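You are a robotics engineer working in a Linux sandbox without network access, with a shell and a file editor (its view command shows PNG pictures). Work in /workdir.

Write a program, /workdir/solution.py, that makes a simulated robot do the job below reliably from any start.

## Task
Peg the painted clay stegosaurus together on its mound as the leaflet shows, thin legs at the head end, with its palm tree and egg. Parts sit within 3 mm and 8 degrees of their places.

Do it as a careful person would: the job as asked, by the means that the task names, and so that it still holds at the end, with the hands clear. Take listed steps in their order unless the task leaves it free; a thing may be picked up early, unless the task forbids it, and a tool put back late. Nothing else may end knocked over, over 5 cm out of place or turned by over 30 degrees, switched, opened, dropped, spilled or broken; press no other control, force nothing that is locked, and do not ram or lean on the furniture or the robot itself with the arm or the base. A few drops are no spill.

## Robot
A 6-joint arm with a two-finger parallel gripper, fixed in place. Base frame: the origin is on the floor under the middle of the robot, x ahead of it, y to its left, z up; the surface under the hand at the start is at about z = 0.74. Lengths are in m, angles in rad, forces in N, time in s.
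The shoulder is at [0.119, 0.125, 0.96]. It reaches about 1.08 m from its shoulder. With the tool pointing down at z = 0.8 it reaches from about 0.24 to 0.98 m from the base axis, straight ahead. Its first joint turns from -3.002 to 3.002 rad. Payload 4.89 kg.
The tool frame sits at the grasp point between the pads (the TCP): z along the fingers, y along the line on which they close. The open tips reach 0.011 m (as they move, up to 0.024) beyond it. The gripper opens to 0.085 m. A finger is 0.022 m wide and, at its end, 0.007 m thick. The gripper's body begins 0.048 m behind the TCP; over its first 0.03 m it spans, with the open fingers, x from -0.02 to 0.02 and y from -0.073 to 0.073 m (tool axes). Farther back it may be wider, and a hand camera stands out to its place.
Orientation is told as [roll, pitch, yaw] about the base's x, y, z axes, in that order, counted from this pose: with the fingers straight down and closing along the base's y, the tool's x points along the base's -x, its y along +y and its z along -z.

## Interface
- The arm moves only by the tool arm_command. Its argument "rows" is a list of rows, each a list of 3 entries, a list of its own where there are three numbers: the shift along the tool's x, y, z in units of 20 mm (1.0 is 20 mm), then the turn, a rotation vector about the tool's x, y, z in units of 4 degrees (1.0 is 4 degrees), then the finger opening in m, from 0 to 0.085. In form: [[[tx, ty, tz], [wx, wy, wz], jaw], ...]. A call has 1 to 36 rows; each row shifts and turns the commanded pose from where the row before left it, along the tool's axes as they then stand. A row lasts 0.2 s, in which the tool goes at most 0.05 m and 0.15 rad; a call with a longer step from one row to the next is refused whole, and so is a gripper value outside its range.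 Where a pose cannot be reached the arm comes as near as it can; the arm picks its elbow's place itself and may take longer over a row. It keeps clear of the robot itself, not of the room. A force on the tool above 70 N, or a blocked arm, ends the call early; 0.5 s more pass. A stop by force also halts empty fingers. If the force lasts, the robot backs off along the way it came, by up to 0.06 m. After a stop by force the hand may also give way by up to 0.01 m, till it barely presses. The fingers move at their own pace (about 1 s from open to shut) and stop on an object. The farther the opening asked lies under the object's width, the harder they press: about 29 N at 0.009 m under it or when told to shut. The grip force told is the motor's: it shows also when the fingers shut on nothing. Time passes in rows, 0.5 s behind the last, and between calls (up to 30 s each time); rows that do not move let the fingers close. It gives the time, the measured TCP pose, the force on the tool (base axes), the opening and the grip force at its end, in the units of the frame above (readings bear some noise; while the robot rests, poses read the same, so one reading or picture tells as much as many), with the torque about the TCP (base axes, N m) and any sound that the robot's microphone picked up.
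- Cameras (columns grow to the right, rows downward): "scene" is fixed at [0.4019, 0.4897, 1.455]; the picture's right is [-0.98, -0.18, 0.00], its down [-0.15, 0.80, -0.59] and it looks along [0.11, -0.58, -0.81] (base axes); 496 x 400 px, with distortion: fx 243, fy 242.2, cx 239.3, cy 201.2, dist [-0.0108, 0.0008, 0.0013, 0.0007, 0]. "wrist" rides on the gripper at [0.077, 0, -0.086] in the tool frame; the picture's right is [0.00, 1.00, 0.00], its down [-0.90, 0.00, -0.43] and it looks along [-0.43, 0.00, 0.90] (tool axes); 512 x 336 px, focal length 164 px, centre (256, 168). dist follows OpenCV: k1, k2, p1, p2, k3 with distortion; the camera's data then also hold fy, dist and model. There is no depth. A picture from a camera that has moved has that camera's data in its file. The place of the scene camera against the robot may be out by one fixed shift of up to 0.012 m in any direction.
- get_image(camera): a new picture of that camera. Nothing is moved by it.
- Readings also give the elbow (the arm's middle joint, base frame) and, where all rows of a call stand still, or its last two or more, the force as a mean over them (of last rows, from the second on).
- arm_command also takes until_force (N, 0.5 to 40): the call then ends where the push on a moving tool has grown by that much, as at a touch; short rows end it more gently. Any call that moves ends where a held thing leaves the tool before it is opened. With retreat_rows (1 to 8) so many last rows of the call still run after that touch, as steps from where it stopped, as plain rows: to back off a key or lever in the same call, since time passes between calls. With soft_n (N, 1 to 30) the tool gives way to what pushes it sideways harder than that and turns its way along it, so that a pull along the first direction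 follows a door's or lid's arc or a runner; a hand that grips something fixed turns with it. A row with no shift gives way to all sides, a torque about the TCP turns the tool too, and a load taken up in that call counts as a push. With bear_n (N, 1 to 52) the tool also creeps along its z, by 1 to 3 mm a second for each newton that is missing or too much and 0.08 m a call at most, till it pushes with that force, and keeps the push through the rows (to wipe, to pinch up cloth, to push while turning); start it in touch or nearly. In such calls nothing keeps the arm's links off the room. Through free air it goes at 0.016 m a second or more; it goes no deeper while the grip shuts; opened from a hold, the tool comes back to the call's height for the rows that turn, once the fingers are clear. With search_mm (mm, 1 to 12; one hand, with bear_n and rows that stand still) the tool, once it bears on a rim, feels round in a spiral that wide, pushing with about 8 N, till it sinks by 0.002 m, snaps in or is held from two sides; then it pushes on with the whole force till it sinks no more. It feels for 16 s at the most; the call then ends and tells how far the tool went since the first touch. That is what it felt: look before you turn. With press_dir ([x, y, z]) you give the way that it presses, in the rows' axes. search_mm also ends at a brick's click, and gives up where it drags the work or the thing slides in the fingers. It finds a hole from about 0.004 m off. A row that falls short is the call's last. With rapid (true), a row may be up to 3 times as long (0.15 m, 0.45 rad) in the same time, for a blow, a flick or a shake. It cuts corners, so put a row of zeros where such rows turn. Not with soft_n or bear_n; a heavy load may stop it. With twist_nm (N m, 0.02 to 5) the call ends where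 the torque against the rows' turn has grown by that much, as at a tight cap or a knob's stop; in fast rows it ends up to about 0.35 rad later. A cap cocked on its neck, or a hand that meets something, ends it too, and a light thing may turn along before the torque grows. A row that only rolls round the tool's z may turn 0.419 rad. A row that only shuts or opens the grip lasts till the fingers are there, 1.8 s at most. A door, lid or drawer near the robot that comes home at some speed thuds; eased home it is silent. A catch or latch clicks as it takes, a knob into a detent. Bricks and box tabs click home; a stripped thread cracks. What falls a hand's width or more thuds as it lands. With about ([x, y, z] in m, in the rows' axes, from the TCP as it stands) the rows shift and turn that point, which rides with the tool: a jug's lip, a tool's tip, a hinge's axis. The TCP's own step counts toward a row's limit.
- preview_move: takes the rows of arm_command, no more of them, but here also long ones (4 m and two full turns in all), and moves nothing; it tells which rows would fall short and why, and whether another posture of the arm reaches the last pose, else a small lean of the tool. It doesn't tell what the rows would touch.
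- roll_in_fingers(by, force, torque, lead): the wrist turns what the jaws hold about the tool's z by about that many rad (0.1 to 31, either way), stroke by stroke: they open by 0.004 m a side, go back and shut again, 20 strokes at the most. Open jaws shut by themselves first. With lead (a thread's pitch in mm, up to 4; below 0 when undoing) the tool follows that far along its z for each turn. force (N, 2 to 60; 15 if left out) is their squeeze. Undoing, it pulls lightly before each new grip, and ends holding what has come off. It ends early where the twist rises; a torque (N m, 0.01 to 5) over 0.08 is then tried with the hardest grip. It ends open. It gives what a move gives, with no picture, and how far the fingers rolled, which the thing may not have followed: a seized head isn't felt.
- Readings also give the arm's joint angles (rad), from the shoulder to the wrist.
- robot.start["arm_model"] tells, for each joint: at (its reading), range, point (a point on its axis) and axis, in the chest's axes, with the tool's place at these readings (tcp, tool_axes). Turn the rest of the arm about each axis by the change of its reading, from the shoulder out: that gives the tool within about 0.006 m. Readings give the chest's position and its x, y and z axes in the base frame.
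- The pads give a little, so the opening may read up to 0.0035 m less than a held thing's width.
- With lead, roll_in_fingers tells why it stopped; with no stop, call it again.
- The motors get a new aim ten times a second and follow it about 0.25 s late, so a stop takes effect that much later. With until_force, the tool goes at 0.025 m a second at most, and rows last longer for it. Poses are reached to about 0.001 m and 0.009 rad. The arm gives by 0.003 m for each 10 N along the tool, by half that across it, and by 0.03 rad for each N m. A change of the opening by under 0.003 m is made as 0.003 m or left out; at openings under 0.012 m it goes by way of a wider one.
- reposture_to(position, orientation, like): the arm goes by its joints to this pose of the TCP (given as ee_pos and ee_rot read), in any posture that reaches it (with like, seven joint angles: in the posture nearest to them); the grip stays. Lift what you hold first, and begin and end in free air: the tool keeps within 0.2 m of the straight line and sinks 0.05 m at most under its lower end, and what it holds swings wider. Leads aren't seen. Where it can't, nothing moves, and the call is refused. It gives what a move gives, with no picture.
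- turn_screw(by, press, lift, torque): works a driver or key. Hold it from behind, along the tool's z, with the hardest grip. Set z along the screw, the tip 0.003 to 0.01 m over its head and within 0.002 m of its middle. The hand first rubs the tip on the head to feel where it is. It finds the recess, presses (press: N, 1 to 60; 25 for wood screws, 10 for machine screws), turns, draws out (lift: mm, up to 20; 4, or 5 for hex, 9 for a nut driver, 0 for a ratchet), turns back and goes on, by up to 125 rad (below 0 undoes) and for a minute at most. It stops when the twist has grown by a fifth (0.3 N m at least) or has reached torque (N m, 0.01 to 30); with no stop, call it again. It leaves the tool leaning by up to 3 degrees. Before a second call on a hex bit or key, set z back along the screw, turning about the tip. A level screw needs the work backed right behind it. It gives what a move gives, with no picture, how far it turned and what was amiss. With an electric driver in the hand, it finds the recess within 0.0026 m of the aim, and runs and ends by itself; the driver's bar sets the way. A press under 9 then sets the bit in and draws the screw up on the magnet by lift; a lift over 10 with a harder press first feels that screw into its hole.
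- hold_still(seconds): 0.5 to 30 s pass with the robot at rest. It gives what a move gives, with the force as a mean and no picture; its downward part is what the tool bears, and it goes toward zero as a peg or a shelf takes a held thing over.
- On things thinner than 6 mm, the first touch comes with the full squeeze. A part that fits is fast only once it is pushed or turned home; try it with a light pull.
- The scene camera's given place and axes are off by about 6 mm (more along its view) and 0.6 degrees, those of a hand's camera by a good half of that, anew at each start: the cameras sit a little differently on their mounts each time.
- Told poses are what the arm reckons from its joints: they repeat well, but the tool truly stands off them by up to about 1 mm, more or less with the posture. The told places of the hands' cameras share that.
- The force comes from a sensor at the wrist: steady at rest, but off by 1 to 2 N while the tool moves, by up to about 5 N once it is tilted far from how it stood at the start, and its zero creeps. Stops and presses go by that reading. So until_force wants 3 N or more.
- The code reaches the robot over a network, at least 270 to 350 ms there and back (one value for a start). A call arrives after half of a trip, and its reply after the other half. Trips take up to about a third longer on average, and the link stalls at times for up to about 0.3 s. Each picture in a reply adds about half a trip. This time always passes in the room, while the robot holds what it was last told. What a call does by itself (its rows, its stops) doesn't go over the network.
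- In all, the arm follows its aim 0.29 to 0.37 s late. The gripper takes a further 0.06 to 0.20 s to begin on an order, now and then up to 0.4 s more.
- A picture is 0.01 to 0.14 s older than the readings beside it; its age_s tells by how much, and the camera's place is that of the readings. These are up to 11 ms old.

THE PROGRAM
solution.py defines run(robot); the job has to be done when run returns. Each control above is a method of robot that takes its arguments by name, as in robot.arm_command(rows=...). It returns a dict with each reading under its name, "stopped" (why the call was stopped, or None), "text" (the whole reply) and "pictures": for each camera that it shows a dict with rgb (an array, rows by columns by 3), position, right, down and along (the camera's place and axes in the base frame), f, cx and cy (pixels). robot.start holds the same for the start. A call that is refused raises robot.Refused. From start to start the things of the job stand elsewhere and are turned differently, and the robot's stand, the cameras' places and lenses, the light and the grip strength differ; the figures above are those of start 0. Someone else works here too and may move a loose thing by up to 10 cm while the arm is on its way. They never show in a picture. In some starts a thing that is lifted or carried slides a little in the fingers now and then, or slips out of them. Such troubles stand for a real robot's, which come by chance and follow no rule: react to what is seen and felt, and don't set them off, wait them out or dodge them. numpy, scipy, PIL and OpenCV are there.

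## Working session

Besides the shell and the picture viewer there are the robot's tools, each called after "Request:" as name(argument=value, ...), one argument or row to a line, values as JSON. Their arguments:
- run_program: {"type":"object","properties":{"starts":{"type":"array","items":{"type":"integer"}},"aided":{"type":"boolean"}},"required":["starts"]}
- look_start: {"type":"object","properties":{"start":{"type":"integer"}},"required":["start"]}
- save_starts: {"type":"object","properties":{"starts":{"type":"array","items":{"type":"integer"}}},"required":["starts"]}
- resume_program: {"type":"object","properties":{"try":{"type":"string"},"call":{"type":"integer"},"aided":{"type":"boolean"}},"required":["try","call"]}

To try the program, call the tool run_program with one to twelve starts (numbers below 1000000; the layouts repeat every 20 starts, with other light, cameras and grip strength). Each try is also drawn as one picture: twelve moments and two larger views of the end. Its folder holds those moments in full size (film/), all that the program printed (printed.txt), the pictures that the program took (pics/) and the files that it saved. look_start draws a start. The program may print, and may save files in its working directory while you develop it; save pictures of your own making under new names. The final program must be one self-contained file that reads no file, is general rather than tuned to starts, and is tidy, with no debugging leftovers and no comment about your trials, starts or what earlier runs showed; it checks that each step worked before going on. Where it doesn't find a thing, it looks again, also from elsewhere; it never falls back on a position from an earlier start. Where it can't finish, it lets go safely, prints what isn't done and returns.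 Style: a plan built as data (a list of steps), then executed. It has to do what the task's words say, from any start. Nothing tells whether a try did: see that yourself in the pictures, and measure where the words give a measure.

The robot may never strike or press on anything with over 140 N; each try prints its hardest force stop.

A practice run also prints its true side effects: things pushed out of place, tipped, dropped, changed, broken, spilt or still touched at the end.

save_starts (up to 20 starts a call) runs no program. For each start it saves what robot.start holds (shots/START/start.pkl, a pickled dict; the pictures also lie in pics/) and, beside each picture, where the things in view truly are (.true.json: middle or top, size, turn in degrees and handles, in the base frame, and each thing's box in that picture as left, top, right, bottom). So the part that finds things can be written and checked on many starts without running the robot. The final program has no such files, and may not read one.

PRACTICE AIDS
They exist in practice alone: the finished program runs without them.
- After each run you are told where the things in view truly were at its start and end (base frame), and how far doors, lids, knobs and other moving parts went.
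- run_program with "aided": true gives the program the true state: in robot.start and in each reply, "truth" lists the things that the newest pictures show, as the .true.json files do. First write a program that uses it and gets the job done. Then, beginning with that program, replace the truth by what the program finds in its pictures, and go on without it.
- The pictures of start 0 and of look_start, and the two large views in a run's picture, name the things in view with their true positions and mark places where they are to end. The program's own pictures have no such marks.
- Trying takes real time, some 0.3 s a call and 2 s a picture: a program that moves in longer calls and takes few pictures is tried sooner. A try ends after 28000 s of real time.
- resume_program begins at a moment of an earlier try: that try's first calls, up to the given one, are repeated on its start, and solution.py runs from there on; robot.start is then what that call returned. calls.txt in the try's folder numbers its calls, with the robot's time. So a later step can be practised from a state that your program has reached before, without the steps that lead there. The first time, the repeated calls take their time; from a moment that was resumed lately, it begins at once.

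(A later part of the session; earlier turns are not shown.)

```bash
cd /workdir && cat src/d_vision.py
```

```text
# ---------------------------------------------------------------------------------------------
# Pictures
# ---------------------------------------------------------------------------------------------

# How much a pixel looks like each paint, from log(R/G), log(G/B) and its brightest channel.
PAINTS = {
    "green": lambda a, b, v: ramp(a, -0.03, -0.12) * ramp(b, 0.02, 0.11),
    "blue": lambda a, b, v: ramp(a, -0.03, -0.09) * ramp(b, 0.08, 0.02) * ramp(v, 50, 80),
    "red": lambda a, b, v: ramp(a, 0.33, 0.5) * ramp(a - 1.6 * b, 0, 0.15),
    "orange": lambda a, b, v: (ramp(a + b, 0.72, 0.97) * ramp(a - 0.36 * b, 0, 0.08)
                               * ramp(1.6 * b - a, 0, 0.15) * ramp(v, 60, 100)),
    "yellow": lambda a, b, v: (ramp(b, 0.42, 0.6) * ramp(0.36 * b - a, 0, 0.08)
                               * ramp(a, -0.12, -0.05) * ramp(v, 45, 80)),
    "pale": lambda a, b, v: ramp(a + b, 0.42, 0.32) * ramp(a + b, 0.06, 0.14) * ramp(a, -0.05, 0) * ramp(v, 55, 85),
    "glare": lambda a, b, v: ramp(a + b, 0.2, 0.14) * ramp(a, -0.14, -0.09) * ramp(v, 238, 250),
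    "cream": lambda a, b, v: np.maximum(PAINTS["pale"](a, b, v), PAINTS["glare"](a, b, v)),
    "bark": lambda a, b, v: (ramp(a, 0.22, 0.28) * ramp(a, 0.65, 0.5) * ramp(a - b, -0.08, -0.02)
                             * ramp(v - 700 * np.clip(a - b, -0.02, 0.04), 165, 130)),
    "dark": lambda a, b, v: ramp(a, 0.16, 0.22) * ramp(a, 0.65, 0.5) * ramp(a - b, -0.24, -0.17) * ramp(v, 100, 78),
    "dim bark": lambda a, b, v: np.maximum(PAINTS["bark"](a, b, v), PAINTS["dark"](a, b, v)),
    "white": lambda a, b, v: ramp(a, -0.12, -0.06) * ramp(a + b, 0.28, 0.2) * ramp(v, 90, 130),
    "wood": lambda a, b, v: ramp(a, 0.03, 0.08) * ramp(b, 0.12, 0.18) * ramp(b, 0.6, 0.5) * ramp(v, 90, 120),
    "warm": lambda a, b, v: np.maximum(ramp(a, 0.02, 0.12) * ramp(a + b, 0.25, 0.45), PAINTS["murky"](a, b, v)),
    "murky": lambda a, b, v: ramp(a, -0.1, -0.03) * ramp(a + b, -0.02, 0.08) * ramp(v, 90, 60) * ramp(v, 14, 22),
    "dim cream": lambda a, b, v: np.maximum(PAINTS["pale"](a, b, 2 * v), PAINTS["glare"](a, b, v)),
    "dim blue": lambda a, b, v: PAINTS["blue"](a, b, 2 * v),
}
# What the paints look like in the shade between the fingers; the trunk's sides are always in the shade.
SHADED = {"red": "warm", "orange": "warm", "yellow": "warm", "cream": "dim cream", "blue": "dim blue",
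          "bark": "dim bark"}
WOOD_TINT = np.array([0.205, 0.275])
EDGE_OFFSETS = np.arange(-9, 9.01, 0.5)
EDGE_METRIC = np.array([[0.2, 0.2, 0.2], [1, -1, 0], [0, 0.7, -0.7]], np.float32).T


def sample(image, uv):
    """The image at these pixel places (an array of rows by columns by 2)."""
    uv = np.clip(uv, -1e4, 1e4).astype(np.float32)
    return cv2.remap(image, uv[..., 0], uv[..., 1], cv2.INTER_LINEAR)


def told_camera_pose(picture):
    axes = np.array([picture["right"], picture["down"], picture["along"]], float).T
    return pose(picture["position"], Rotation.from_matrix(axes).as_matrix())


class Camera:
    """The wrist camera: its told place on the tool, and the error of that which calibration finds."""

    def __init__(self, mount):
        self.mount = mount
        self.error = np.eye(4)
        self.tint = np.zeros(2)

    def place_on_tool(self):
        return self.mount @ self.error


class View:
    """One wrist picture, with the pose of the tool and the opening of the fingers."""

    def __init__(self, picture, camera, opening):
        self.camera, self.opening = camera, opening
        self.held = []
        self.rgb = np.asarray(picture["rgb"], np.float32)
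        self.size = np.array(self.rgb.shape[1::-1])
        self.focal = np.array([picture["f"], picture.get("fy", picture["f"])])
        self.centre = np.array([picture["cx"], picture["cy"]]) - 0.5
        self.told = told_camera_pose(picture)
        self.tool = self.told @ inverse(camera.mount)
        soft = cv2.GaussianBlur(self.rgb, (0, 0), 0.6) + 6
        self.chroma = np.log(soft[..., :2] / soft[..., 1:])
        self.bright = soft.max(2)
        self.masks = {}
        self.pads = self.cover([apply(self.tool, box_corners([box])) for box in finger_boxes(opening)[1:3]])

    @property
    def eye(self):
        return self.told @ self.camera.error

    def paint(self, name):
        if name not in self.masks:
            a, b = np.moveaxis(self.chroma - self.camera.tint, 2, 0)
            self.masks[name] = PAINTS[name](a, b, self.bright).astype(np.float32)
        return self.masks[name]

    def project(self, points, eye=None):
        q = apply(inverse(self.eye if eye is None else eye), points)
        return q[..., :2] / np.maximum(q[..., 2:], MM) * self.focal + self.centre

    def on_plane(self, uv, z):
        """Where the rays of these pixels meet the level plane at height z."""
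        eye = self.eye
        rays = np.c_[(uv - self.centre) / self.focal, np.ones(len(uv))] @ eye[:3, :3].T
        return eye[:3, 3] + rays * ((z - eye[2, 3]) / np.minimum(rays[:, 2], -1e-3))[:, None]

    def sees(self, points, margin=8):
        """Which points lie in the picture and not behind the hand."""
        uv = self.project(points)
        inside = ((uv > margin) & (uv < self.size - 1 - margin)).all(1)
        start = self.camera.place_on_tool()[:3, 3]
        rays = apply(inverse(self.tool), points) - start
        rays[abs(rays) < 1e-9] = 1e-9
        for low, high in finger_boxes(self.opening):
            a, b = (low - start) / rays, (high - start) / rays
            enter, leave = np.minimum(a, b).max(1), np.maximum(a, b).min(1)
            inside &= ~((enter < leave) & (enter < 0.985) & (leave > 0))
        return inside

    def cover(self, solids, grow=0):
        """The mask of the pixels that these convex solids take up."""
        mask = np.zeros(self.rgb.shape[:2], np.uint8)
        for points in solids:
            if apply(inverse(self.eye), points)[:, 2].min() > 5 * MM:
                hull = cv2.convexHull(np.round(self.project(points) * 8).astype(np.int32))
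                cv2.fillConvexPoly(mask, hull, 1, shift=3)
        return cv2.dilate(mask, np.ones((2 * grow + 1, 2 * grow + 1), np.uint8))

    def hand_mask(self):
        boxes = finger_boxes(self.opening)
        return self.cover([apply(self.tool, box_corners([box])) for box in boxes], grow=3)

    def edges(self, uv, normals, paint, reach):
        """Search along each normal for the paint's edge: its offset, a weight, and if all is paint."""
        lines = uv[:, None] + EDGE_OFFSETS[None, :, None] * normals[:, None]
        colours = sample(self.rgb, lines)
        offsets = EDGE_OFFSETS[4:-4]
        blind = np.zeros(len(uv), bool)
        if paint == "hole":
            light = colours.sum(2) + 15
            gate = ramp(1 - light[:, 1:-7] / light[:, 7:-1], 0.15, 0.4)
        elif paint == "peg":
            wooden = ramp(sample(self.chroma[..., 0], lines), 0.04, 0.12)
            gate = 0.7 * wooden[:, 1:-7]
        else:
            member = sample(self.paint(paint), lines)
            gate = np.clip(member[:, :-8] - member[:, 8:], 0, 1)
            middle = len(EDGE_OFFSETS) // 2
            blind = member[:, middle - 4:middle + 8].min(1) > 0.5
        slope = np.linalg.norm((colours[:, 6:-2] - colours[:, 2:-6]) @ EDGE_METRIC, axis=2)
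        peak = np.zeros(slope.shape, bool)
        peak[:, 1:-1] = (slope[:, 1:-1] >= slope[:, :-2]) & (slope[:, 1:-1] > slope[:, 2:])
        score = gate * slope * peak * np.exp(-0.5 * (offsets / reach) ** 2) * (abs(offsets) <= 2 * reach)
        best, row = np.clip(score.argmax(1), 1, len(offsets) - 2), np.arange(len(uv))
        before, top, after = slope[row, best - 1], slope[row, best], slope[row, best + 1]
        fine = np.clip(0.5 * (before - after) / np.minimum(before - 2 * top + after, -1e-6), -0.5, 0.5)
        weights = gate[row, best] * ramp(top, 5, 20) * (score[row, best] > 0)
        return offsets[best] + 0.5 * fine, weights, blind

    def dark_spots(self):
        """The middles of the small dark spots that lie on wood or clay."""
        light = self.rgb.max(2)
        around = cv2.medianBlur(light.astype(np.uint8), 15).astype(np.float32)
        wooden = cv2.blur(self.paint("wood"), (15, 15))
        dark = np.clip(1 - light / np.maximum(around, 30), 0, 1)
        count, labels, stats, _ = cv2.connectedComponentsWithStats((dark > 0.27).astype(np.uint8))
        spots = []
        for label in range(1, count):
            left, top, width, height, area = stats[label]
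            if not 3 <= area <= 160 or max(width, height) > 2.2 * min(width, height) + 1 or min(left, top) < 2:
                continue
            window = np.s_[top - 1:top + height + 1, left - 1:left + width + 1]
            near = cv2.dilate((labels[window] == label).astype(np.uint8), np.ones((3, 3), np.uint8))
            weights = ramp(dark[window], 0.1, 0.6) * near
            if wooden[window].mean() > 0.45:
                v, u = np.indices(weights.shape)
                spots.append(np.array([(weights * u).sum(), (weights * v).sum()]) / weights.sum() + (left - 1, top - 1))
        return np.array(spots).reshape(-1, 2)


# ---------------------------------------------------------------------------------------------
# Measuring a part: its outline is fitted to the edges in the pictures
# ---------------------------------------------------------------------------------------------

Fit = namedtuple("Fit", "pose support seen misfit")

# How far from the outline an edge is looked for, in pixels, round by round.
REACHES, WIDE_REACHES = (3, 2, 1.2, 1.2), (4, 3, 2, 1.2, 1.2)


def hull_sides(corners):
    """The sides of a convex polygon: their vectors, lengths and outward normals."""
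    sides = np.roll(corners, -1, 0) - corners
    lengths = np.maximum(np.linalg.norm(sides, axis=1), 1e-9)
    return sides, lengths, np.c_[sides[:, 1], -sides[:, 0]] / lengths[:, None]


def outline(view, kind, T, floor, others):
    """Per piece: the paint, the points of its visible outline, their pixels and their normals."""
    eye = view.eye
    hulls = []
    for piece in kind.pieces:
        points = apply(T, piece.points)
        if piece.paint in (None, "cuff") or (points - eye[:3, 3]).dot(eye[:3, 2]).min() < 0.015:
            continue
        if piece.paint == "hole" and (T[:3, :3] @ piece.normal) @ unit(eye[:3, 3] - points.mean(0)) < 0.45:
            continue
        uv = view.project(points)
        order = cv2.convexHull(uv.astype(np.float32), returnPoints=False)[:, 0]
        hulls.append((piece.paint, points[order], uv[order]) + hull_sides(uv[order]))
    for index, (paint, points, corners, sides, lengths, normals) in enumerate(hulls):
        if lengths.sum() > 3000:
            continue
        ends = np.cumsum(lengths)
        along = np.arange(0.3, ends[-1], 1.5)
        side = np.searchsorted(ends, along)
        share = (1 - (ends[side] - along) / lengths[side])[:, None]
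        spots = points[side] * (1 - share) + np.roll(points, -1, 0)[side] * share
        uv, normal = view.project(spots), normals[side]
        keep = view.sees(spots) & (spots[:, 2] > floor) & (sample(view.pads, (uv + normal)[None])[0] == 0)
        for other, (other_paint, other_points, other_corners, _, _, other_normals) in enumerate(hulls):
            if other == index or "hole" in (paint, other_paint):
                continue
            outside = ((uv + 1.5 * normal) @ other_normals.T - (other_corners * other_normals).sum(1)).max(1) > 0
            if paint == "peg":
                nearer = np.linalg.norm(spots - eye[:3, 3], axis=1) < np.linalg.norm(
                    other_points - eye[:3, 3], axis=1).min() + 2 * MM
                outside |= nearer
            keep &= outside
        for thing in others:
            keep[keep] = ~thing.hides(eye[:3, 3], spots[keep])
        if keep.any():
            yield paint, spots[keep], uv[keep], normal[keep]


def fit(kind, guess, views, spread, frame=None, floor=-np.inf, others=(), reaches=REACHES, in_hand=False,
        first=(0, 0, 0)):
    """The pose that best explains the pictures.

    spread: how far it may be from the guess, in mm along and degrees about the axes of the frame.
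    floor, others: what lies under this height or behind these things is hidden.
    in_hand: poses are told in the tool's frame, so that pictures from different places agree.
    first: the shift from the guess at which the search begins.
    """
    frame = pose(apply(guess, kind.middle)) if frame is None else frame
    prior = 1 / (np.array(spread, float) * np.repeat([MM, DEG], 3)) ** 2
    change = np.r_[first, 0.0, 0.0, 0.0]

    def moved():
        return frame @ pose(change[:3]) @ turn(change[3:]) @ inverse(frame) @ guess

    for reach in reaches:
        T, found = moved(), []
        for view in views:
            base = view.tool if in_hand else np.eye(4)
            for paint, spots, uv, normal in outline(view, kind, base @ T, floor, list(others) + view.held):
                look = SHADED.get(paint, paint) if in_hand or paint == "bark" else paint
                offsets, weights, blind = view.edges(uv, normal, look, reach)
                found.append((view, base, apply(inverse(base @ T), spots), uv + offsets[:, None] * normal,
                              normal, weights, blind, np.full(len(uv), paint != "peg")))
        if not found:
            return Fit(guess, 0.0, 0, np.inf)
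        weights, blind, painted = (np.concatenate([item[k] for item in found]) for k in (5, 6, 7))
        trust = weights / 0.3 ** 2 / max(1.0, weights.sum() / (14 * len(views)))
        for _ in range(3):
            T, misses, slopes = moved(), [], []
            for view, base, spots, target, normal, *_ in found:
                eye, axes = view.eye, base @ frame
                world = apply(base @ T, spots)
                q = apply(inverse(eye), world)
                pull = normal * view.focal / q[:, 2:]
                pull = np.c_[pull, -(pull * q[:, :2]).sum(1) / q[:, 2]] @ eye[:3, :3].T @ axes[:3, :3]
                misses.append(((view.project(world) - target) * normal).sum(1))
                slopes.append(np.c_[pull, np.cross(apply(inverse(axes), world) - change[:3], pull)])
            miss, slope = np.concatenate(misses), np.vstack(slopes)
            robust = trust / (1 + (miss / (0.4 * reach)) ** 2)
            change -= np.linalg.solve(slope.T @ (slope * robust[:, None]) + np.diag(prior),
                                      slope.T @ (robust * miss) + prior * change)
    agrees = (weights > 0.15) & (abs(miss) < 1.0) & painted
    counted = max((painted & (agrees | ~blind)).sum(), 0.5 * painted.sum(), 1)
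    misfit = np.where(weights > 0.15, np.minimum(abs(miss), 1.5), 1.5) ** 2
    return Fit(moved(), agrees.sum() / counted, int(painted.sum()), misfit.mean())


def fit_held(held, view):
    """A held part's pose on the tool: much as it was gripped, unless the picture shows that it has slid.

    A part that was not standing may have turned as the fingers shut.
    """
    kind = held.kind

    def fitted(spread, **options):
        return fit(kind, held.home, [view], spread, frame=pose(apply(held.home, kind.grip_point)), in_hand=True,
                   **options)

    def covered(result):
        solids = [apply(view.tool @ result.pose, piece.points) for piece in kind.pieces if piece.paint == kind.paint]
        return (2 * view.paint(SHADED.get(kind.paint, kind.paint))[view.cover(solids) > view.pads] - 1).sum()

    if not held.standing:
        result = fitted((1.2, 1.2, 1.2, 4, 4, 3 if kind.symmetry else 0.01))
        return result.pose if result.support > 0.4 else held.home
    down = view.tool[:3, :3].T @ -Z
    firm = fitted((0.25, 0.4, 0.15, 0.6 + kind.wobble, 0.4 + kind.wobble, 1.5), reaches=REACHES[1:])
    spread = (0.6, 0.4, 3, 0.6 + kind.wobble, 0.5 if kind is EGG else 3, 1.5)
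    slid = [fitted(spread, first=down * slide * MM) for slide in (0, 4, 8, 12)]
    slid = [result for result in slid if result.support > 0.5 and covered(result) > 0.93 * covered(firm) - 5]
    if slid:
        best = min(slid, key=lambda result: result.misfit + 8 * np.linalg.norm((result.pose - firm.pose)[:3, 3]))
        if best.misfit < firm.misfit - 0.2:
            return best.pose
    return firm.pose if firm.support > 0.4 else held.home


# ---------------------------------------------------------------------------------------------
# Finding things: pictures are laid on a level plane and matched with footprints
# ---------------------------------------------------------------------------------------------

class Area:
    """A level rectangle, as a grid of cells."""

    def __init__(self, frame, half_size, cell=1.5 * MM):
        self.frame, self.half_size, self.cell = frame, np.asarray(half_size), cell
        xs, ys = (np.arange(-half, half, cell) for half in half_size)
        x, y = np.meshgrid(xs, ys)
        self.points = apply(frame, np.dstack([x, y, np.zeros_like(x)]))

    def lay(self, view, image, z):
        """An image of this view, as it falls on the area at height z."""
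        points = self.points.copy()
        points[..., 2] = z
        return sample(image, view.project(points))

    def holds(self, points, margin):
        return (abs(apply(inverse(self.frame), points)[..., :2]) < self.half_size + margin).all(-1)


def find_board(view):
    """The largest wooden patch at table height, as an Area; None if there is none."""
    z = TABLE_GUESS + BOARD_THICKNESS
    area = Area(pose((*view.tool[:2, 3], z)), (0.45, 0.65), 4 * MM)
    wood = (area.lay(view, view.paint("wood"), z) > 0.5).astype(np.uint8)
    wood = cv2.morphologyEx(wood, cv2.MORPH_OPEN, np.ones((3, 3), np.uint8))
    wood = cv2.morphologyEx(wood, cv2.MORPH_CLOSE, np.ones((3, 3), np.uint8))
    count, labels, stats, _ = cv2.connectedComponentsWithStats(wood)
    if count < 2 or stats[1:, 4].max() * area.cell ** 2 < 0.05:
        return None
    patch = area.points[labels == 1 + stats[1:, 4].argmax()][:, :2]
    middle, size, angle = cv2.minAreaRect(patch.astype(np.float32))
    yaw = angle * DEG + (np.pi / 2 if size[0] > size[1] else 0)
    yaw = (yaw + np.pi / 2) % np.pi - np.pi / 2
    return Area(flat_pose(*middle, z, yaw), np.sort(size) / 2)


def wood_tint(view, board):
    """The camera's colour cast, from the board's wood."""
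    z = board.frame[2, 3]
    wood = (board.lay(view, view.paint("wood"), z) > 0.9) & (board.lay(view, view.rgb.max(2), z) < 240)
    if wood.sum() < 500:
        return np.zeros(2)
    return np.clip(np.median(board.lay(view, view.chroma, z)[wood], axis=0) - WOOD_TINT, -0.08, 0.08)


def find_mound(view, z):
    """The mound's pose, from the pattern of its five peg holes near height z; None if unseen."""
    spots = view.on_plane(view.dark_spots(), z)
    seen, holes = spots[:, 0] + 1j * spots[:, 1], MOUND_HOLES[:, 0] + 1j * MOUND_HOLES[:, 1]
    best = (3 * MM, None, None)
    for first, last in permutations(seen, 2):
        factor = (last - first) / (holes[4] - holes[0])
        if abs(abs(factor) - 1) < 0.15:
            misses = abs((first + (holes - holes[0]) * factor)[:, None] - seen).min(1)
            if misses.max() < best[0]:
                best = (misses.max(), first - holes[0] * factor, factor)
    _, middle, factor = best
    if middle is None:
        return None
    eye = view.eye[:3, 3]
    return flat_pose(*(eye + ([middle.real, middle.imag, z] - eye) / abs(factor)), np.angle(factor))


def calibrate(camera, views, mound):
    """Set the camera's error from pictures of the mound's holes; give the mound's pose and the misfit."""
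    spots = [view.dark_spots() for view in views]
    state = np.r_[np.zeros(6), mound[:3, 3], heading(mound)]

    def expected(state, view):
        eye = view.told @ pose(state[:3]) @ turn(state[3:6])
        return view.project(apply(flat_pose(*state[6:]), MOUND_HOLES), eye)

    def misses(state, pairs):
        pixels = [(expected(state, view)[holes] - uv).ravel() / 0.2 for view, holes, uv in pairs]
        return np.concatenate(pixels + [state[:3] / (3 * MM), state[3:6] / (0.4 * DEG)])

    for slack in (16, 3):
        pairs = []
        for view, seen in zip(views, spots):
            wanted = expected(state, view)
            shifts = (seen[None] - wanted[:, None]).reshape(-1, 2)
            shifts = shifts[np.linalg.norm(shifts, axis=1) < slack]
            if len(shifts):
                gaps = np.linalg.norm(wanted[None, :, None] + shifts[:, None, None] - seen, axis=3)
                gaps = gaps[np.minimum(gaps.min(2), 3).sum(1).argmin()]
                holes = np.flatnonzero(gaps.min(1) < 2.5)
                if len(holes) >= 3:
                    pairs.append((view, holes, seen[gaps.argmin(1)[holes]]))
        if len(pairs) < 4:
            return None, np.inf
        result = least_squares(misses, state, args=(pairs,), loss="soft_l1", x_scale=MM)
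        state = result.x
    camera.error = pose(state[:3]) @ turn(state[3:6])
    return flat_pose(*state[6:]), 0.2 * np.median(abs(result.fun[:-6]))


def footprint(kind, T, floor, cell):
    """A pattern that answers 1 to the painted footprint of a part at this pose, its middle at the centre."""
    middle = apply(T, kind.middle)
    shapes = [apply(T, piece.points) for piece in kind.pieces if piece.paint == kind.paint]
    shapes = [(points[points[:, 2] > floor] - middle)[:, :2] / cell for points in shapes]
    half = int(max(abs(points).max() for points in shapes if len(points))) + 7
    inside = np.zeros((2 * half + 1, 2 * half + 1), np.uint8)
    for points in shapes:
        if len(points):
            cv2.fillConvexPoly(inside, cv2.convexHull(np.round((points + half) * 8).astype(np.int32)), 1, shift=3)
    distance = cv2.distanceTransform(1 - inside, cv2.DIST_L2, 3)
    ring = (distance > 1.5) & (distance < 6)
    return (inside / inside.sum() - ring / ring.sum()).astype(np.float32)


def propose(kind, rest, floor, area, views, masks, count):
    """Likely poses of a part that lies like rest, but anywhere in the area and turned any way.

    masks: per view, the pixels that other things leave free.
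    """
    heights = np.concatenate([apply(rest, piece.points)[:, 2] for piece in kind.pieces if piece.paint == kind.paint])
    low, high = max(heights.min(), floor), heights.max()
    levels = [(low + high) / 2] if high - low < 0.07 else np.linspace(low + 0.015, high - 0.015, 4)
    votes, voters = 0.0, 0.0
    for (view, mask), z in product(zip(views, masks), levels):
        free = mask.astype(np.float32)
        votes = votes + area.lay(view, view.paint(kind.paint) * free, z)
        voters = voters + area.lay(view, free, z)
    plan = (votes / np.maximum(voters, 0.7 * len(levels)) * (voters > 0.5)) ** 2
    upright = rest[2, 2] > 0.99
    if upright and kind.symmetry == 0:
        yaws = [0.0]
    else:
        yaws = np.arange(0, 2 * np.pi / (kind.symmetry if upright else 1) - 1e-6, 11.25 * DEG)
    turned = [turn(Z * yaw) @ rest for yaw in yaws]
    scores = np.array([cv2.filter2D(plan, -1, footprint(kind, T, floor, area.cell), borderType=cv2.BORDER_CONSTANT)
                       for T in turned])
    best, poses = scores.max(0), []
    for _ in range(count):
        row, column = np.unravel_index(best.argmax(), best.shape)
        if best[row, column] < 0.12:
            break
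        T = turn(Z * heading(area.frame)) @ turned[scores[:, row, column].argmax()]
        T[:2, 3] += area.points[row, column, :2] - apply(T, kind.middle)[:2]
        poses.append(T)
        cv2.circle(best, (int(column), int(row)), int(0.015 / area.cell), 0.0, -1)
    return poses


# ---------------------------------------------------------------------------------------------
# Making out a part that has fallen and may lie any way up
# ---------------------------------------------------------------------------------------------

def blobs(view, mask, kind, z):
    """The patches of a part's paint, as they fall on the plane at height z: places, pixels, and how well their
    size suits the part, from 0 to 1."""
    painted = cv2.morphologyEx((view.paint(kind.paint) * mask > 0.5).astype(np.uint8), cv2.MORPH_OPEN, np.ones((2, 2)))
    _, _, stats, pixels = cv2.connectedComponentsWithStats(painted)
    places = view.on_plane(pixels[1:], z)
    depths = apply(inverse(view.eye), places)[:, 2]
    ratios = stats[1:, 4] * (depths / view.focal[0]) ** 2 / kind.painted_area
    return places, pixels[1:], ramp(ratios, 0.15, 0.5) * ramp(ratios, 4, 2)


def locate(kind, views, masks, near):
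    """Where the rays to the part's paint meet, near this point; None if too few pictures show it."""
    normal, right, count = np.zeros((3, 3)), np.zeros(3), 0
    for view, mask in zip(views, masks):
        places, _, suits = blobs(view, mask, kind, near[2])
        scores = suits * ramp(np.linalg.norm(places - near, axis=1), 0.06, 0)
        if scores.max(initial=0) > 0:
            ray = unit(places[scores.argmax()] - view.eye[:3, 3])
            across = np.eye(3) - np.outer(ray, ray)
            normal, right, count = normal + across, right + across @ view.eye[:3, 3], count + 1
    return np.linalg.solve(normal, right) if count > 1 else None


def tumbles(kind):
    """Rotations that cover the ways in which a part may lie, in groups of equal tilt."""
    spins = np.arange(0, 360 / kind.symmetry, 45 if kind.symmetry < 8 else 22.5) if kind.symmetry else [0]
    for tilt in range(0, 181, 30):
        angles = list(product(np.arange(0, 360, 22.5), [tilt], spins if tilt % 180 else [0]))
        yield [pose(axes=R) for R in Rotation.from_euler("ZYZ", angles, degrees=True).as_matrix()]


def likeness(kind, T, views, masks):
    """How well a part at this pose covers the paint around it, from 0 to 1; a leg's cuff tells its foot."""
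    shared, either, cuff = 0.0, 1e-9, 0.0
    for view, mask in zip(views, masks):
        middle = apply(T, kind.paint_middle)
        half = 1.3 * kind.paint_radius * view.focal[0] / np.linalg.norm(middle - view.eye[:3, 3]) + 3
        (left, top), (right, bottom) = np.clip(view.project(middle) + [[-half], [half]], 0, view.size).astype(int)
        window = np.s_[top:bottom, left:right]
        covers = [view.cover([apply(T, piece.points) for piece in kind.pieces if piece.paint == paint])[window]
                  * mask[window] for paint in (kind.paint, "cuff")]
        paint = view.paint(kind.paint)[window] * mask[window]
        shared, either = shared + (paint * covers[0]).sum(), either + np.maximum(paint, covers[0]).sum()
        cuff += ((view.paint("dim cream")[window] - 0.5) * (covers[1] > covers[0])).sum()
    return (shared + cuff) / either


def eyes_missed(T, views):
    """The share of a head's eyes that face the camera at this pose and yet do not show."""
    eyes, normals = apply(T, HEAD_EYES), ((HEAD_EYES - HEAD.grip_point) * (0, 1, 1)) @ T[:3, :3].T
    misses = []
    for view, (eye, normal) in product(views, zip(eyes, normals)):
        if unit(normal) @ unit(view.eye[:3, 3] - eye) > 0.3:
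            white = cv2.dilate(view.paint("white"), np.ones((5, 5)))
            misses.append(1 - sample(white, view.project(eye)[None, None])[0, 0])
    return np.mean(misses) if misses else 0.3


def settled(kind, T, levels):
    """A lying part's pose, set down on the nearest of these levels, and made level where it nearly is."""
    poses = [T]
    if not kind.rolls and kind is not CROWN and abs(T[2, 2]) < 0.7:
        period = np.pi / 2 if kind.symmetry else np.pi
        spin = (np.arctan2(T[2, 1], T[2, 0]) + period / 2) % period - period / 2
        if kind.symmetry == 0 or abs(spin) < (25 if abs(T[2, 1]) > 0.7 else 12) * DEG:
            T = T @ turn(Z * spin)
        flat = turn(swing(T[:3, 2], unit(T[:3, 2] * (1, 1, 0))), apply(T, kind.middle)) @ T
        poses = [flat, T] if abs(T[2, 2]) < 0.27 and (kind.symmetry == 0 or abs(T[2, 1]) > 0.9) else [T]
    for T in poses:
        drop = min(levels - lowest(T, kind.points), key=abs)
        if abs(drop) < (5.5 if kind.symmetry or T is poses[-1] else 3) * MM:
            return shifted(T, Z * drop)
    return T
```

```bash
cd /workdir && cat src/e_arm.py src/f_plan.py src/g_scene.py
```

```text
# ---------------------------------------------------------------------------------------------
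# The arm
# ---------------------------------------------------------------------------------------------

MAX_ROWS = 36
MAX_YAW, MAX_LEAN, MAX_STRETCH = 140 * DEG, 61 * DEG, 0.785

# The arm reaches its poses in whole steps of about this length and angle.
GRID, NOTCH = 1.08 * MM, 0.009


def tool_pose(place, yaw=0.0, pitch=0.0):
    """A pose of the tool: fingers down, pitched about the closing line, then turned about the vertical."""
    return pose(place) @ turn(Z * yaw) @ turn(Y * pitch) @ DOWN


def yaw_and_lean(tool):
    """A tool pose's turn about the vertical, and the rotation vector of its lean before that turn."""
    _, _, z, w = Rotation.from_matrix((tool @ DOWN)[:3, :3]).as_quat()
    yaw = (2 * np.arctan2(z, w) + np.pi) % (2 * np.pi) - np.pi
    return yaw, rotvec(turn(-Z * yaw) @ tool @ DOWN)


def reachable(tool):
    """Whether the arm takes up this pose with some room left in its joints."""
    yaw, lean = yaw_and_lean(tool)
    if abs(yaw) > MAX_YAW or np.linalg.norm(lean) > MAX_LEAN:
        return False
    last, middle, forearm = wrist_joints(tool)
    return np.linalg.norm(forearm - ARM_BASE) < MAX_STRETCH and unit(middle - last) @ tool[:3, 0] > -0.96


def within_reach(tool):
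    """A pose drawn in toward the robot as far as the arm's length demands."""
    while np.linalg.norm(wrist_joints(tool)[2] - ARM_BASE) > MAX_STRETCH:
        tool = shifted(tool, unit(ARM_BASE - at_height(tool, ARM_BASE[2])[:3, 3]) * 5 * MM)
    return tool


def between(start, goal, shares):
    """Tool poses on the straight way; the wrist never turns through its back."""
    (yaw_a, lean_a), (yaw_b, lean_b) = yaw_and_lean(start), yaw_and_lean(goal)
    return [pose(start[:3, 3] + share * (goal - start)[:3, 3]) @ turn(Z * (yaw_a + share * (yaw_b - yaw_a)))
            @ turn(lean_a + share * (lean_b - lean_a)) @ DOWN for share in shares]


def separation(start, goal):
    """The length of that way and the angle turned along it."""
    (yaw_a, lean_a), (yaw_b, lean_b) = yaw_and_lean(start), yaw_and_lean(goal)
    return np.linalg.norm((goal - start)[:3, 3]), np.hypot(yaw_b - yaw_a, np.linalg.norm(lean_b - lean_a))


def nudged(T, nudge):
    """A pose shifted by the first three numbers and turned about its origin by the last three."""
    return pose(nudge[:3]) @ turn(nudge[3:], T[:3, 3]) @ T


def whole_steps(tool, goal, point, inward):
    """The nudge of whole steps that best brings a point of the tool onto its line to the goal.

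    The shift does the coarse part; a notch of lean moves the point by less and does the rest.
    """
    across = np.eye(3) - np.outer(inward, inward)
    miss, askew = apply(goal, point) - apply(tool, point), rotvec(goal @ inverse(tool))
    options = []
    for notches in product((0, -1, 1), repeat=3):
        lean = np.array(notches) * NOTCH
        rest = across @ (miss - np.cross(lean, tool[:3, :3] @ point))
        shift = np.round(rest / GRID) * GRID
        cost = (np.linalg.norm(across @ (rest - shift)) + 1.2 * np.sum((askew - lean) ** 2)
                + 0.12 * MM * (lean.any() or shift.any()) + 0.02 * MM * np.count_nonzero(lean))
        options.append((cost, np.r_[shift, lean]))
    return min(options, key=lambda option: option[0])[1]


class Arm:
    """Moves the tool through poses; keeps the latest readings, and as aim the pose that was commanded."""

    def __init__(self, robot):
        self.robot, self.reading = robot, robot.start
        self.aim, self.jaw = self.pose, min(self.width, WIDE_OPEN)
        self.camera = Camera(inverse(self.pose) @ told_camera_pose(robot.start["pictures"]["wrist"]))

    @property
    def pose(self):
        axes = Rotation.from_euler("xyz", self.reading["ee_rot"]).as_matrix()
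        return pose(self.reading["ee_pos"], axes) @ DOWN

    @property
    def width(self):
        return self.reading["grip_width"]

    @property
    def force(self):
        return np.array(self.reading["ft_force"], float)

    def follow(self, legs, rest=1, **options):
        """Go along legs, each a goal and the shift per row; False if the arm was stopped on the way."""
        rows = []
        for goal, pace in legs:
            length, angle = separation(self.aim, goal)
            count = int(np.ceil(max(length / pace, angle / min(0.13, 6 * pace)) - 1e-3))
            steps = np.r_[0.5, np.ones(count - 1), 0.5] if count > 1 else np.ones(count)
            for T in between(self.aim, goal, np.cumsum(steps) / max(count, 1)):
                step, self.aim = inverse(self.aim) @ T, T
                rows.append([(step[:3, 3] / 0.02).tolist(), (rotvec(step) / (4 * DEG)).tolist(), self.jaw])
        rows += [[[0, 0, 0], [0, 0, 0], self.jaw]] * rest
        for first in range(0, len(rows), MAX_ROWS):
            self.reading = self.robot.arm_command(rows=rows[first:first + MAX_ROWS], **options)
            if self.reading["stopped"]:
                self.aim = self.pose
                return False
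        length, angle = separation(self.aim, self.pose)
        if length > 6 * MM or angle > 3 * DEG:
            self.aim = self.pose
            return False
        return True

    def feel(self, goals, force, pace=4 * MM):
        """Go slowly through these poses till the push grows by this force; True if it did not."""
        return self.follow([(goal, pace) for goal in goals], until_force=force)

    def grip(self, opening):
        self.jaw = float(np.clip(opening, 0, WIDE_OPEN))
        self.follow([])

    def look(self):
        return View(self.robot.get_image(camera="wrist")["pictures"]["wrist"], self.camera, self.width)
# ---------------------------------------------------------------------------------------------
# The plan, in the order of the leaflet
# ---------------------------------------------------------------------------------------------

class Step:
    """Put a part of this kind on its host: seat and way are in the host's frame.

    depth: how far the peg goes in.
    short: how far from its seat the part is let go, where the host bears no push; with 0 it is pushed home.
    sag: the degrees by which the part hangs down once it is let go.
    lean: the degrees by which it is set toward the head, to stand upright on a host that sags.
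    """

    def __init__(self, name, kind, host, seat, yaw=0.0, way=-Z, depth=12.0, short=0.0, sag=0.0, lean=0.0):
        self.name, self.kind, self.host, self.way = name, kind, host, way
        self.depth, self.short = depth * MM, short * MM
        self.seat = flat_pose(*np.array(seat) * MM, yaw) @ turn(Y * lean * DEG, Z * self.depth * 0.7)
        reach = kind.points @ way
        self.tip = kind.points[reach > reach.max() - 0.1 * MM].mean(0)
        self.level = way[2] == 0
        self.hover = self.depth + (5 if self.level else 14) * MM
        self.sag = turn(np.cross(way, Z) * sag * DEG, self.tip)


PLAN = [
    Step("front right leg", THIN_LEG, "mound", (30, -15.5, -12)),
    Step("hind right leg", THICK_LEG, "mound", (-30, -15.5, -12)),
    Step("front left leg", THIN_LEG, "mound", (30, 15.5, -12)),
    Step("hind left leg", THICK_LEG, "mound", (-30, 15.5, -12)),
    Step("body", BODY, "mound", (0, 0, 33.8), depth=10),
    Step("head", HEAD, "body", (73.2, 0, 3.2), way=-X, depth=15.9, sag=2),
    Step("tail", TAIL, "body", (-73.2, 0, 3.1), way=X, depth=16.1, sag=2.3),
    Step("front yellow plate", YELLOW_PLATE, "body", (52, 0, 36), depth=14.4),
    Step("front orange plate", ORANGE_PLATE, "body", (27, 0, 43.2)),
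    Step("red plate", RED_PLATE, "body", (0, 0, 45)),
    Step("hind orange plate", ORANGE_PLATE, "body", (-27, 0, 43.2)),
    Step("hind yellow plate", YELLOW_PLATE, "body", (-52, 0, 36), depth=14.4),
    Step("inner tail spike", SPIKE, "tail", (-48, 0, 3.7), depth=17, short=2, lean=2.5),
    Step("outer tail spike", SPIKE, "tail", (-76, 0, 3.1), depth=13.5, short=2, lean=3.5),
    Step("egg", EGG, "mound", (75, 36, -7), depth=7),
    Step("palm trunk", TRUNK, "mound", (-82, -43, -12)),
    Step("palm crown", CROWN, "palm trunk", (0, 0, 112), depth=9),
]
# ---------------------------------------------------------------------------------------------
# What is known of the table, and what the hand has to keep clear of
# ---------------------------------------------------------------------------------------------

GOOD_SUPPORT, SOME_SUPPORT, GOOD_LIKENESS = 0.55, 0.35, 0.6


class Obstacles:
    """Points on things, and the ground: the table, the board, and what the work stands on."""

    def __init__(self, points, ground, level):
        self.points, self.ground, self.level = points, ground, level
        self.ground_points = np.vstack([np.zeros((0, 3))] + [apply(thing.pose, thing.kind.skin) for thing in ground])

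    def gaps(self, tool, boxes, held=None):
        """How far the hand, with the wrist and what it holds, is from things and from the ground at this pose."""
        corners, joints = apply(tool, box_corners(boxes)), wrist_joints(tool)
        feet = np.vstack([corners, joints - Z * HOUSING_RADIUS]
                         + ([apply(tool @ held.pose, held.kind.points)] if held else []))
        gaps = []
        for points in (self.points, self.ground_points):
            points = points[points[:, 2] > feet[:, 2].min() - 0.02]
            high = points[points[:, 2] > joints[:, 2].min() - HOUSING_RADIUS - 0.02]
            points = apply(inverse(tool), points)
            gaps.append(min(box_clearance(boxes, points),
                            np.linalg.norm(high[:, None] - joints, axis=2).min(initial=1) - HOUSING_RADIUS,
                            held.kind.gap(apply(inverse(held.pose), points)) if held else np.inf))
        if gaps[1] < 6 * MM:
            gaps += [thing.kind.gap(apply(inverse(thing.pose), corners)) for thing in self.ground]
        return np.array([gaps[0], min(*gaps[1:], (feet[:, 2] - self.level(feet)).min())])


class Scene:
    """The board, the loose parts, and by name what is fixed: the mound, the racks and the pegged parts."""

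    def __init__(self, board):
        self.board, self.loose, self.fixed, self.slots = board, [], {}, []

    @property
    def floor(self):
        return self.board.frame[2, 3]

    def ground_level(self, points, margin=0.008):
        """The height of the board under points that lie over it, or within the margin; else that of the table."""
        return np.where(self.board.holds(points, margin), self.floor, self.floor - BOARD_THICKNESS)

    def things(self, but=()):
        return [thing for thing in self.loose + list(self.fixed.values()) if thing not in but]

    def parts(self, but=()):
        return [thing for thing in self.things(but) if thing.kind in CONTENTS]

    def missing(self):
        """The kinds that are not all known, each with the number that lacks."""
        known = [thing.kind for thing in self.things()]
        return {kind: CONTENTS.count(kind) - known.count(kind) for kind in CONTENTS
                if CONTENTS.count(kind) > known.count(kind)}

    def unknown_height(self):
        """How high a missing part may reach."""
        heights = [kind.points[:, 2].max() for kind in self.missing()]
        return self.floor + (MOUND_HEIGHT + max(heights) if heights else 0)

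    def seat(self, step):
        return self.fixed[step.host].pose @ step.seat

    def obstacles(self, but=(), host=None):
        """A host counts as ground. A leaning fence behind the board stands for the leaflet."""
        depth, length = self.board.half_size
        fence = apply(self.board.frame, [[depth + 0.02 + 0.4 * z, y, z] for z in np.arange(0, 0.2, 0.01)
                                         for y in np.arange(-length, length, 0.01)])
        parts = self.parts(but=[*but, host])
        return Obstacles(np.vstack([fence] + [apply(part.pose, part.kind.skin) for part in parts]),
                         self.things(but=[*but, *parts]), self.ground_level)

    def measure(self, part, views, slack, reaches=REACHES):
        """Fit a loose part; slack is in mm."""
        spin = 0.01 if part.kind.symmetry == 0 else 2 * slack
        spread, floor = (slack, slack, slack, 2 * slack, 2 * slack, spin), -np.inf
        if part.standing:
            spread, floor = (slack, slack, 0.2, 0.05, 0.05, spin), self.floor + part.kind.stand + part.kind.sunk + MM
        return fit(part.kind, part.pose, views, spread, frame=part.pose @ pose(part.kind.middle), reaches=reaches,
                   floor=floor, others=self.parts(but=[part]))

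    def lies(self, part):
        return not part.standing and part not in self.fixed.values()

    def settle(self, part):
        if self.lies(part):
            levels = self.floor + np.array([-BOARD_THICKNESS, 0, RACK_HEIGHT, MOUND_HEIGHT])
            part.pose = settled(part.kind, part.pose, levels)

    def measure_host(self, step, views):
        """Measure what a part goes into; False if the pictures show that it is not where it was."""
        host = self.fixed[step.host]
        result = fit(host.kind, host.home, views, host.kind.play, frame=host.home, others=self.parts(but=[host]))
        if result.support > 0.4:
            host.pose = result.pose
        return result.support > 0.3 or result.seen < 10

    def find_host(self, step, views):
        """Search round about for a host that has slid, and take along what stands with it; False if it is not seen."""
        host = self.fixed[step.host]
        work = [thing for thing in self.fixed.values() if (thing.kind.name == "rack") == (host.kind.name == "rack")]

        def tried(shift):
            others = [Thing(part.kind, shifted(part.pose, shift)) for part in self.parts(but=[host]) if part in work]
            result = fit(host.kind, shifted(host.home, shift), views, (4, 4, 0.05, 0.01, 0.01, 2), others=others,
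                         reaches=WIDE_REACHES)
            return result.support * (result.seen >= 10) - 8 * np.linalg.norm(shift), result.pose

        shifts = block(range(-24, 25, 4), range(-24, 25, 4), [0])
        merit, T = max(map(tried, shifts), key=lambda item: item[0])
        if merit < 0.4:
            return False
        change = T @ inverse(host.home)
        for thing in work:
            thing.pose, thing.home = change @ thing.pose, change @ thing.home
        return True

    def stand_off(self, step, views):
        """How far a pegged part stands out of its hole; None if the pictures do not show it there."""
        part = self.fixed[step.name]
        self.measure_host(step, views)
        seat = self.seat(step) @ step.sag
        home = seat @ turn(Z * heading(inverse(self.fixed[step.host].home @ step.seat) @ part.home))
        spread = (*(0.7 + 2.5 * abs(step.way)), 2, 2, 2 if part.kind.symmetry else 0.01)
        result = min((fit(part.kind, home, views, spread, frame=seat, others=self.parts(but=[part]),
                          first=-step.way * out * MM) for out in (0, 6)), key=lambda result: result.misfit)
        if result.support < 0.4 or angle_between(result.pose[:3, 2], home[:3, 2]) > 12 * DEG:
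            return None
        part.pose = result.pose
        return (home - result.pose)[:3, 3] @ seat[:3, :3] @ step.way

    def free_masks(self, views):
        """Per view, the pixels that neither the hand nor a known part takes up."""
        known = [points for thing in self.parts() for points in thing.solids()]
        return [1 - (view.hand_mask() | view.cover(known, grow=1)) for view in views]

    def candidates(self, kind, views, count):
        """Standing parts of this kind that the pictures may show, each with its support, the surest first."""
        rest = pose(Z * (self.floor + kind.stand))
        guesses = propose(kind, rest, self.floor + kind.stand + kind.sunk, self.board, views,
                          self.free_masks(views), count)
        if kind.symmetry == 1:
            guesses += [turn(Z * np.pi, apply(T, kind.paint_middle)) @ T for T in guesses]
        found = []
        for T in guesses:
            middle = apply(T, kind.middle)
            near = sorted((view for view in views if view.sees(middle[None])[0]),
                          key=lambda view: np.linalg.norm(view.eye[:3, 3] - middle))[:3]
            result = self.measure(Thing(kind, T, standing=True), near, 4, reaches=WIDE_REACHES)
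            found.append((result.support, Thing(kind, result.pose, near, standing=True)))
        return sorted(found, key=lambda item: -item[0])

    def is_free(self, point):
        return all(part.kind.gap(apply(inverse(part.pose), point[None])) > 2 * MM for part in self.parts())

    def add_standing(self, views):
        """Note the missing parts that these pictures show standing."""
        for kind, wanted in self.missing().items():
            for support, part in self.candidates(kind, views, wanted + 3):
                if support > GOOD_SUPPORT and kind in self.missing() and self.is_free(part.middle):
                    self.loose.append(part)

    def add_racks(self):
        """A rack runs along the board under each row of parts that stand sunk."""
        rows = {}
        for part in sorted(self.loose, key=lambda part: part.middle[0]):
            if part.standing and part.kind.stand:
                T = inverse(shifted(self.board.frame, Z * RACK_HEIGHT)) @ part.pose
                rows.setdefault(next((x for x in rows if abs(x - T[0, 3]) < 0.015), T[0, 3]), []).append((part.kind, T))
        for number, slots in enumerate(rows.values()):
            self.fixed[f"rack {number}"] = Thing(rack_kind(slots), shifted(self.board.frame, Z * RACK_HEIGHT))
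            self.slots += [(f"rack {number}", kind, T) for kind, T in slots]

    def free_slots(self, part):
        """Steps that stand a part in a free hole of a rack, the nearest first."""
        kind, depth = part.kind, part.kind.sunk / MM
        steps = [Step(kind.name, kind, rack, (*T[:2, 3] / MM, -depth), heading(T), depth=depth, short=depth / 2.4)
                 for rack, owner, T in self.slots if rack_hole(owner) == rack_hole(kind)]
        steps = [step for step in steps if all(np.linalg.norm((other.middle - self.seat(step)[:3, 3])[:2]) > 0.015
                                               for other in self.parts(but=[part]))]
        return sorted(steps, key=lambda step: np.linalg.norm(self.seat(step)[:3, 3] - part.middle))

    def suspects(self, kind, views):
        """Places on and around the board that show unexplained paint of this kind, the likeliest first."""
        places, suits = [], []
        for view, mask in zip(views, self.free_masks(views)):
            for place, _, suit in zip(*blobs(view, mask, kind, self.floor + 0.01)):
                x, y, _ = apply(inverse(self.board.frame), place)
                depth, length = self.board.half_size
                if suit > 0 and -depth - 0.2 < x < depth + 0.04 and abs(y) < length + 0.15:
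                    places.append(place)
                    suits.append(suit)
        places, suits, found = np.array(places).reshape(-1, 3), np.array(suits), []
        near = np.linalg.norm(places[:, None] - places, axis=2) < 0.035
        while suits.any():
            group = near[(near @ suits).argmax()] * suits
            found.append(group @ places / group.sum())
            suits = suits * (group == 0)
        return found

    def make_out(self, kind, views, near):
        """The part of this kind that close pictures show near a point, any way up, and its likeness."""
        masks = self.free_masks(views)
        middle = locate(kind, views, masks, near)
        if middle is None:
            return 0.0, None
        parts = []
        for rotations in tumbles(kind):
            guesses = [pose(middle) @ R @ pose(-kind.paint_middle) for R in rotations]
            guesses.sort(key=lambda T: -likeness(kind, T, views, masks))
            parts += [Thing(kind, T, views) for T in guesses[:4]]
        for part, slack in product(parts, (5, 3)):
            part.pose = self.measure(part, views, slack, WIDE_REACHES).pose
        parts += [part for support, part in self.candidates(kind, views, 3) if support > GOOD_SUPPORT]

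        def score(part):
            seen = likeness(kind, part.pose, views, masks) + self.measure(part, views, 1, REACHES[2:]).support
            sunk = self.ground_level(part.middle, -0.01) - lowest(part.pose, kind.points)
            return seen / 2 - 0.2 * ramp(sunk, 2 * MM, 8 * MM) + 0.02 * part.pose[2, 2] + 0.03 * part.standing

        best, part = max(((score(part), part) for part in parts), key=lambda item: item[0])
        if kind.rolls:
            part = self.with_true_roll(part, views)
        self.settle(part)
        return best, part

    def with_true_roll(self, part, views):
        """A long round part looks much the same on its back, so every turn about its length is tried."""
        kind = part.kind
        guesses = [part.pose @ turn(X * roll * DEG, kind.grip_point) for roll in range(0, 360, 15)]
        fits = [fit(kind, T, views, (3, 3, 3, 5, 6, 3), frame=T @ pose(kind.grip_point), others=self.parts())
                for T in guesses]
        T = min(fits, key=lambda one: one.misfit + (0.3 * eyes_missed(one.pose, views) if kind is HEAD else 0)).pose
        if abs(roll_of(T)) > 18 * DEG or abs(T[2, 0]) > 4 * DEG or abs(T[2, 3] - self.floor) > 3.5 * MM:
            return Thing(kind, T, views)
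        part = Thing(kind, flat_pose(*T[:2, 3], self.floor, heading(T)), views, standing=True)
        part.pose = self.measure(part, views, 3).pose
        return part
```

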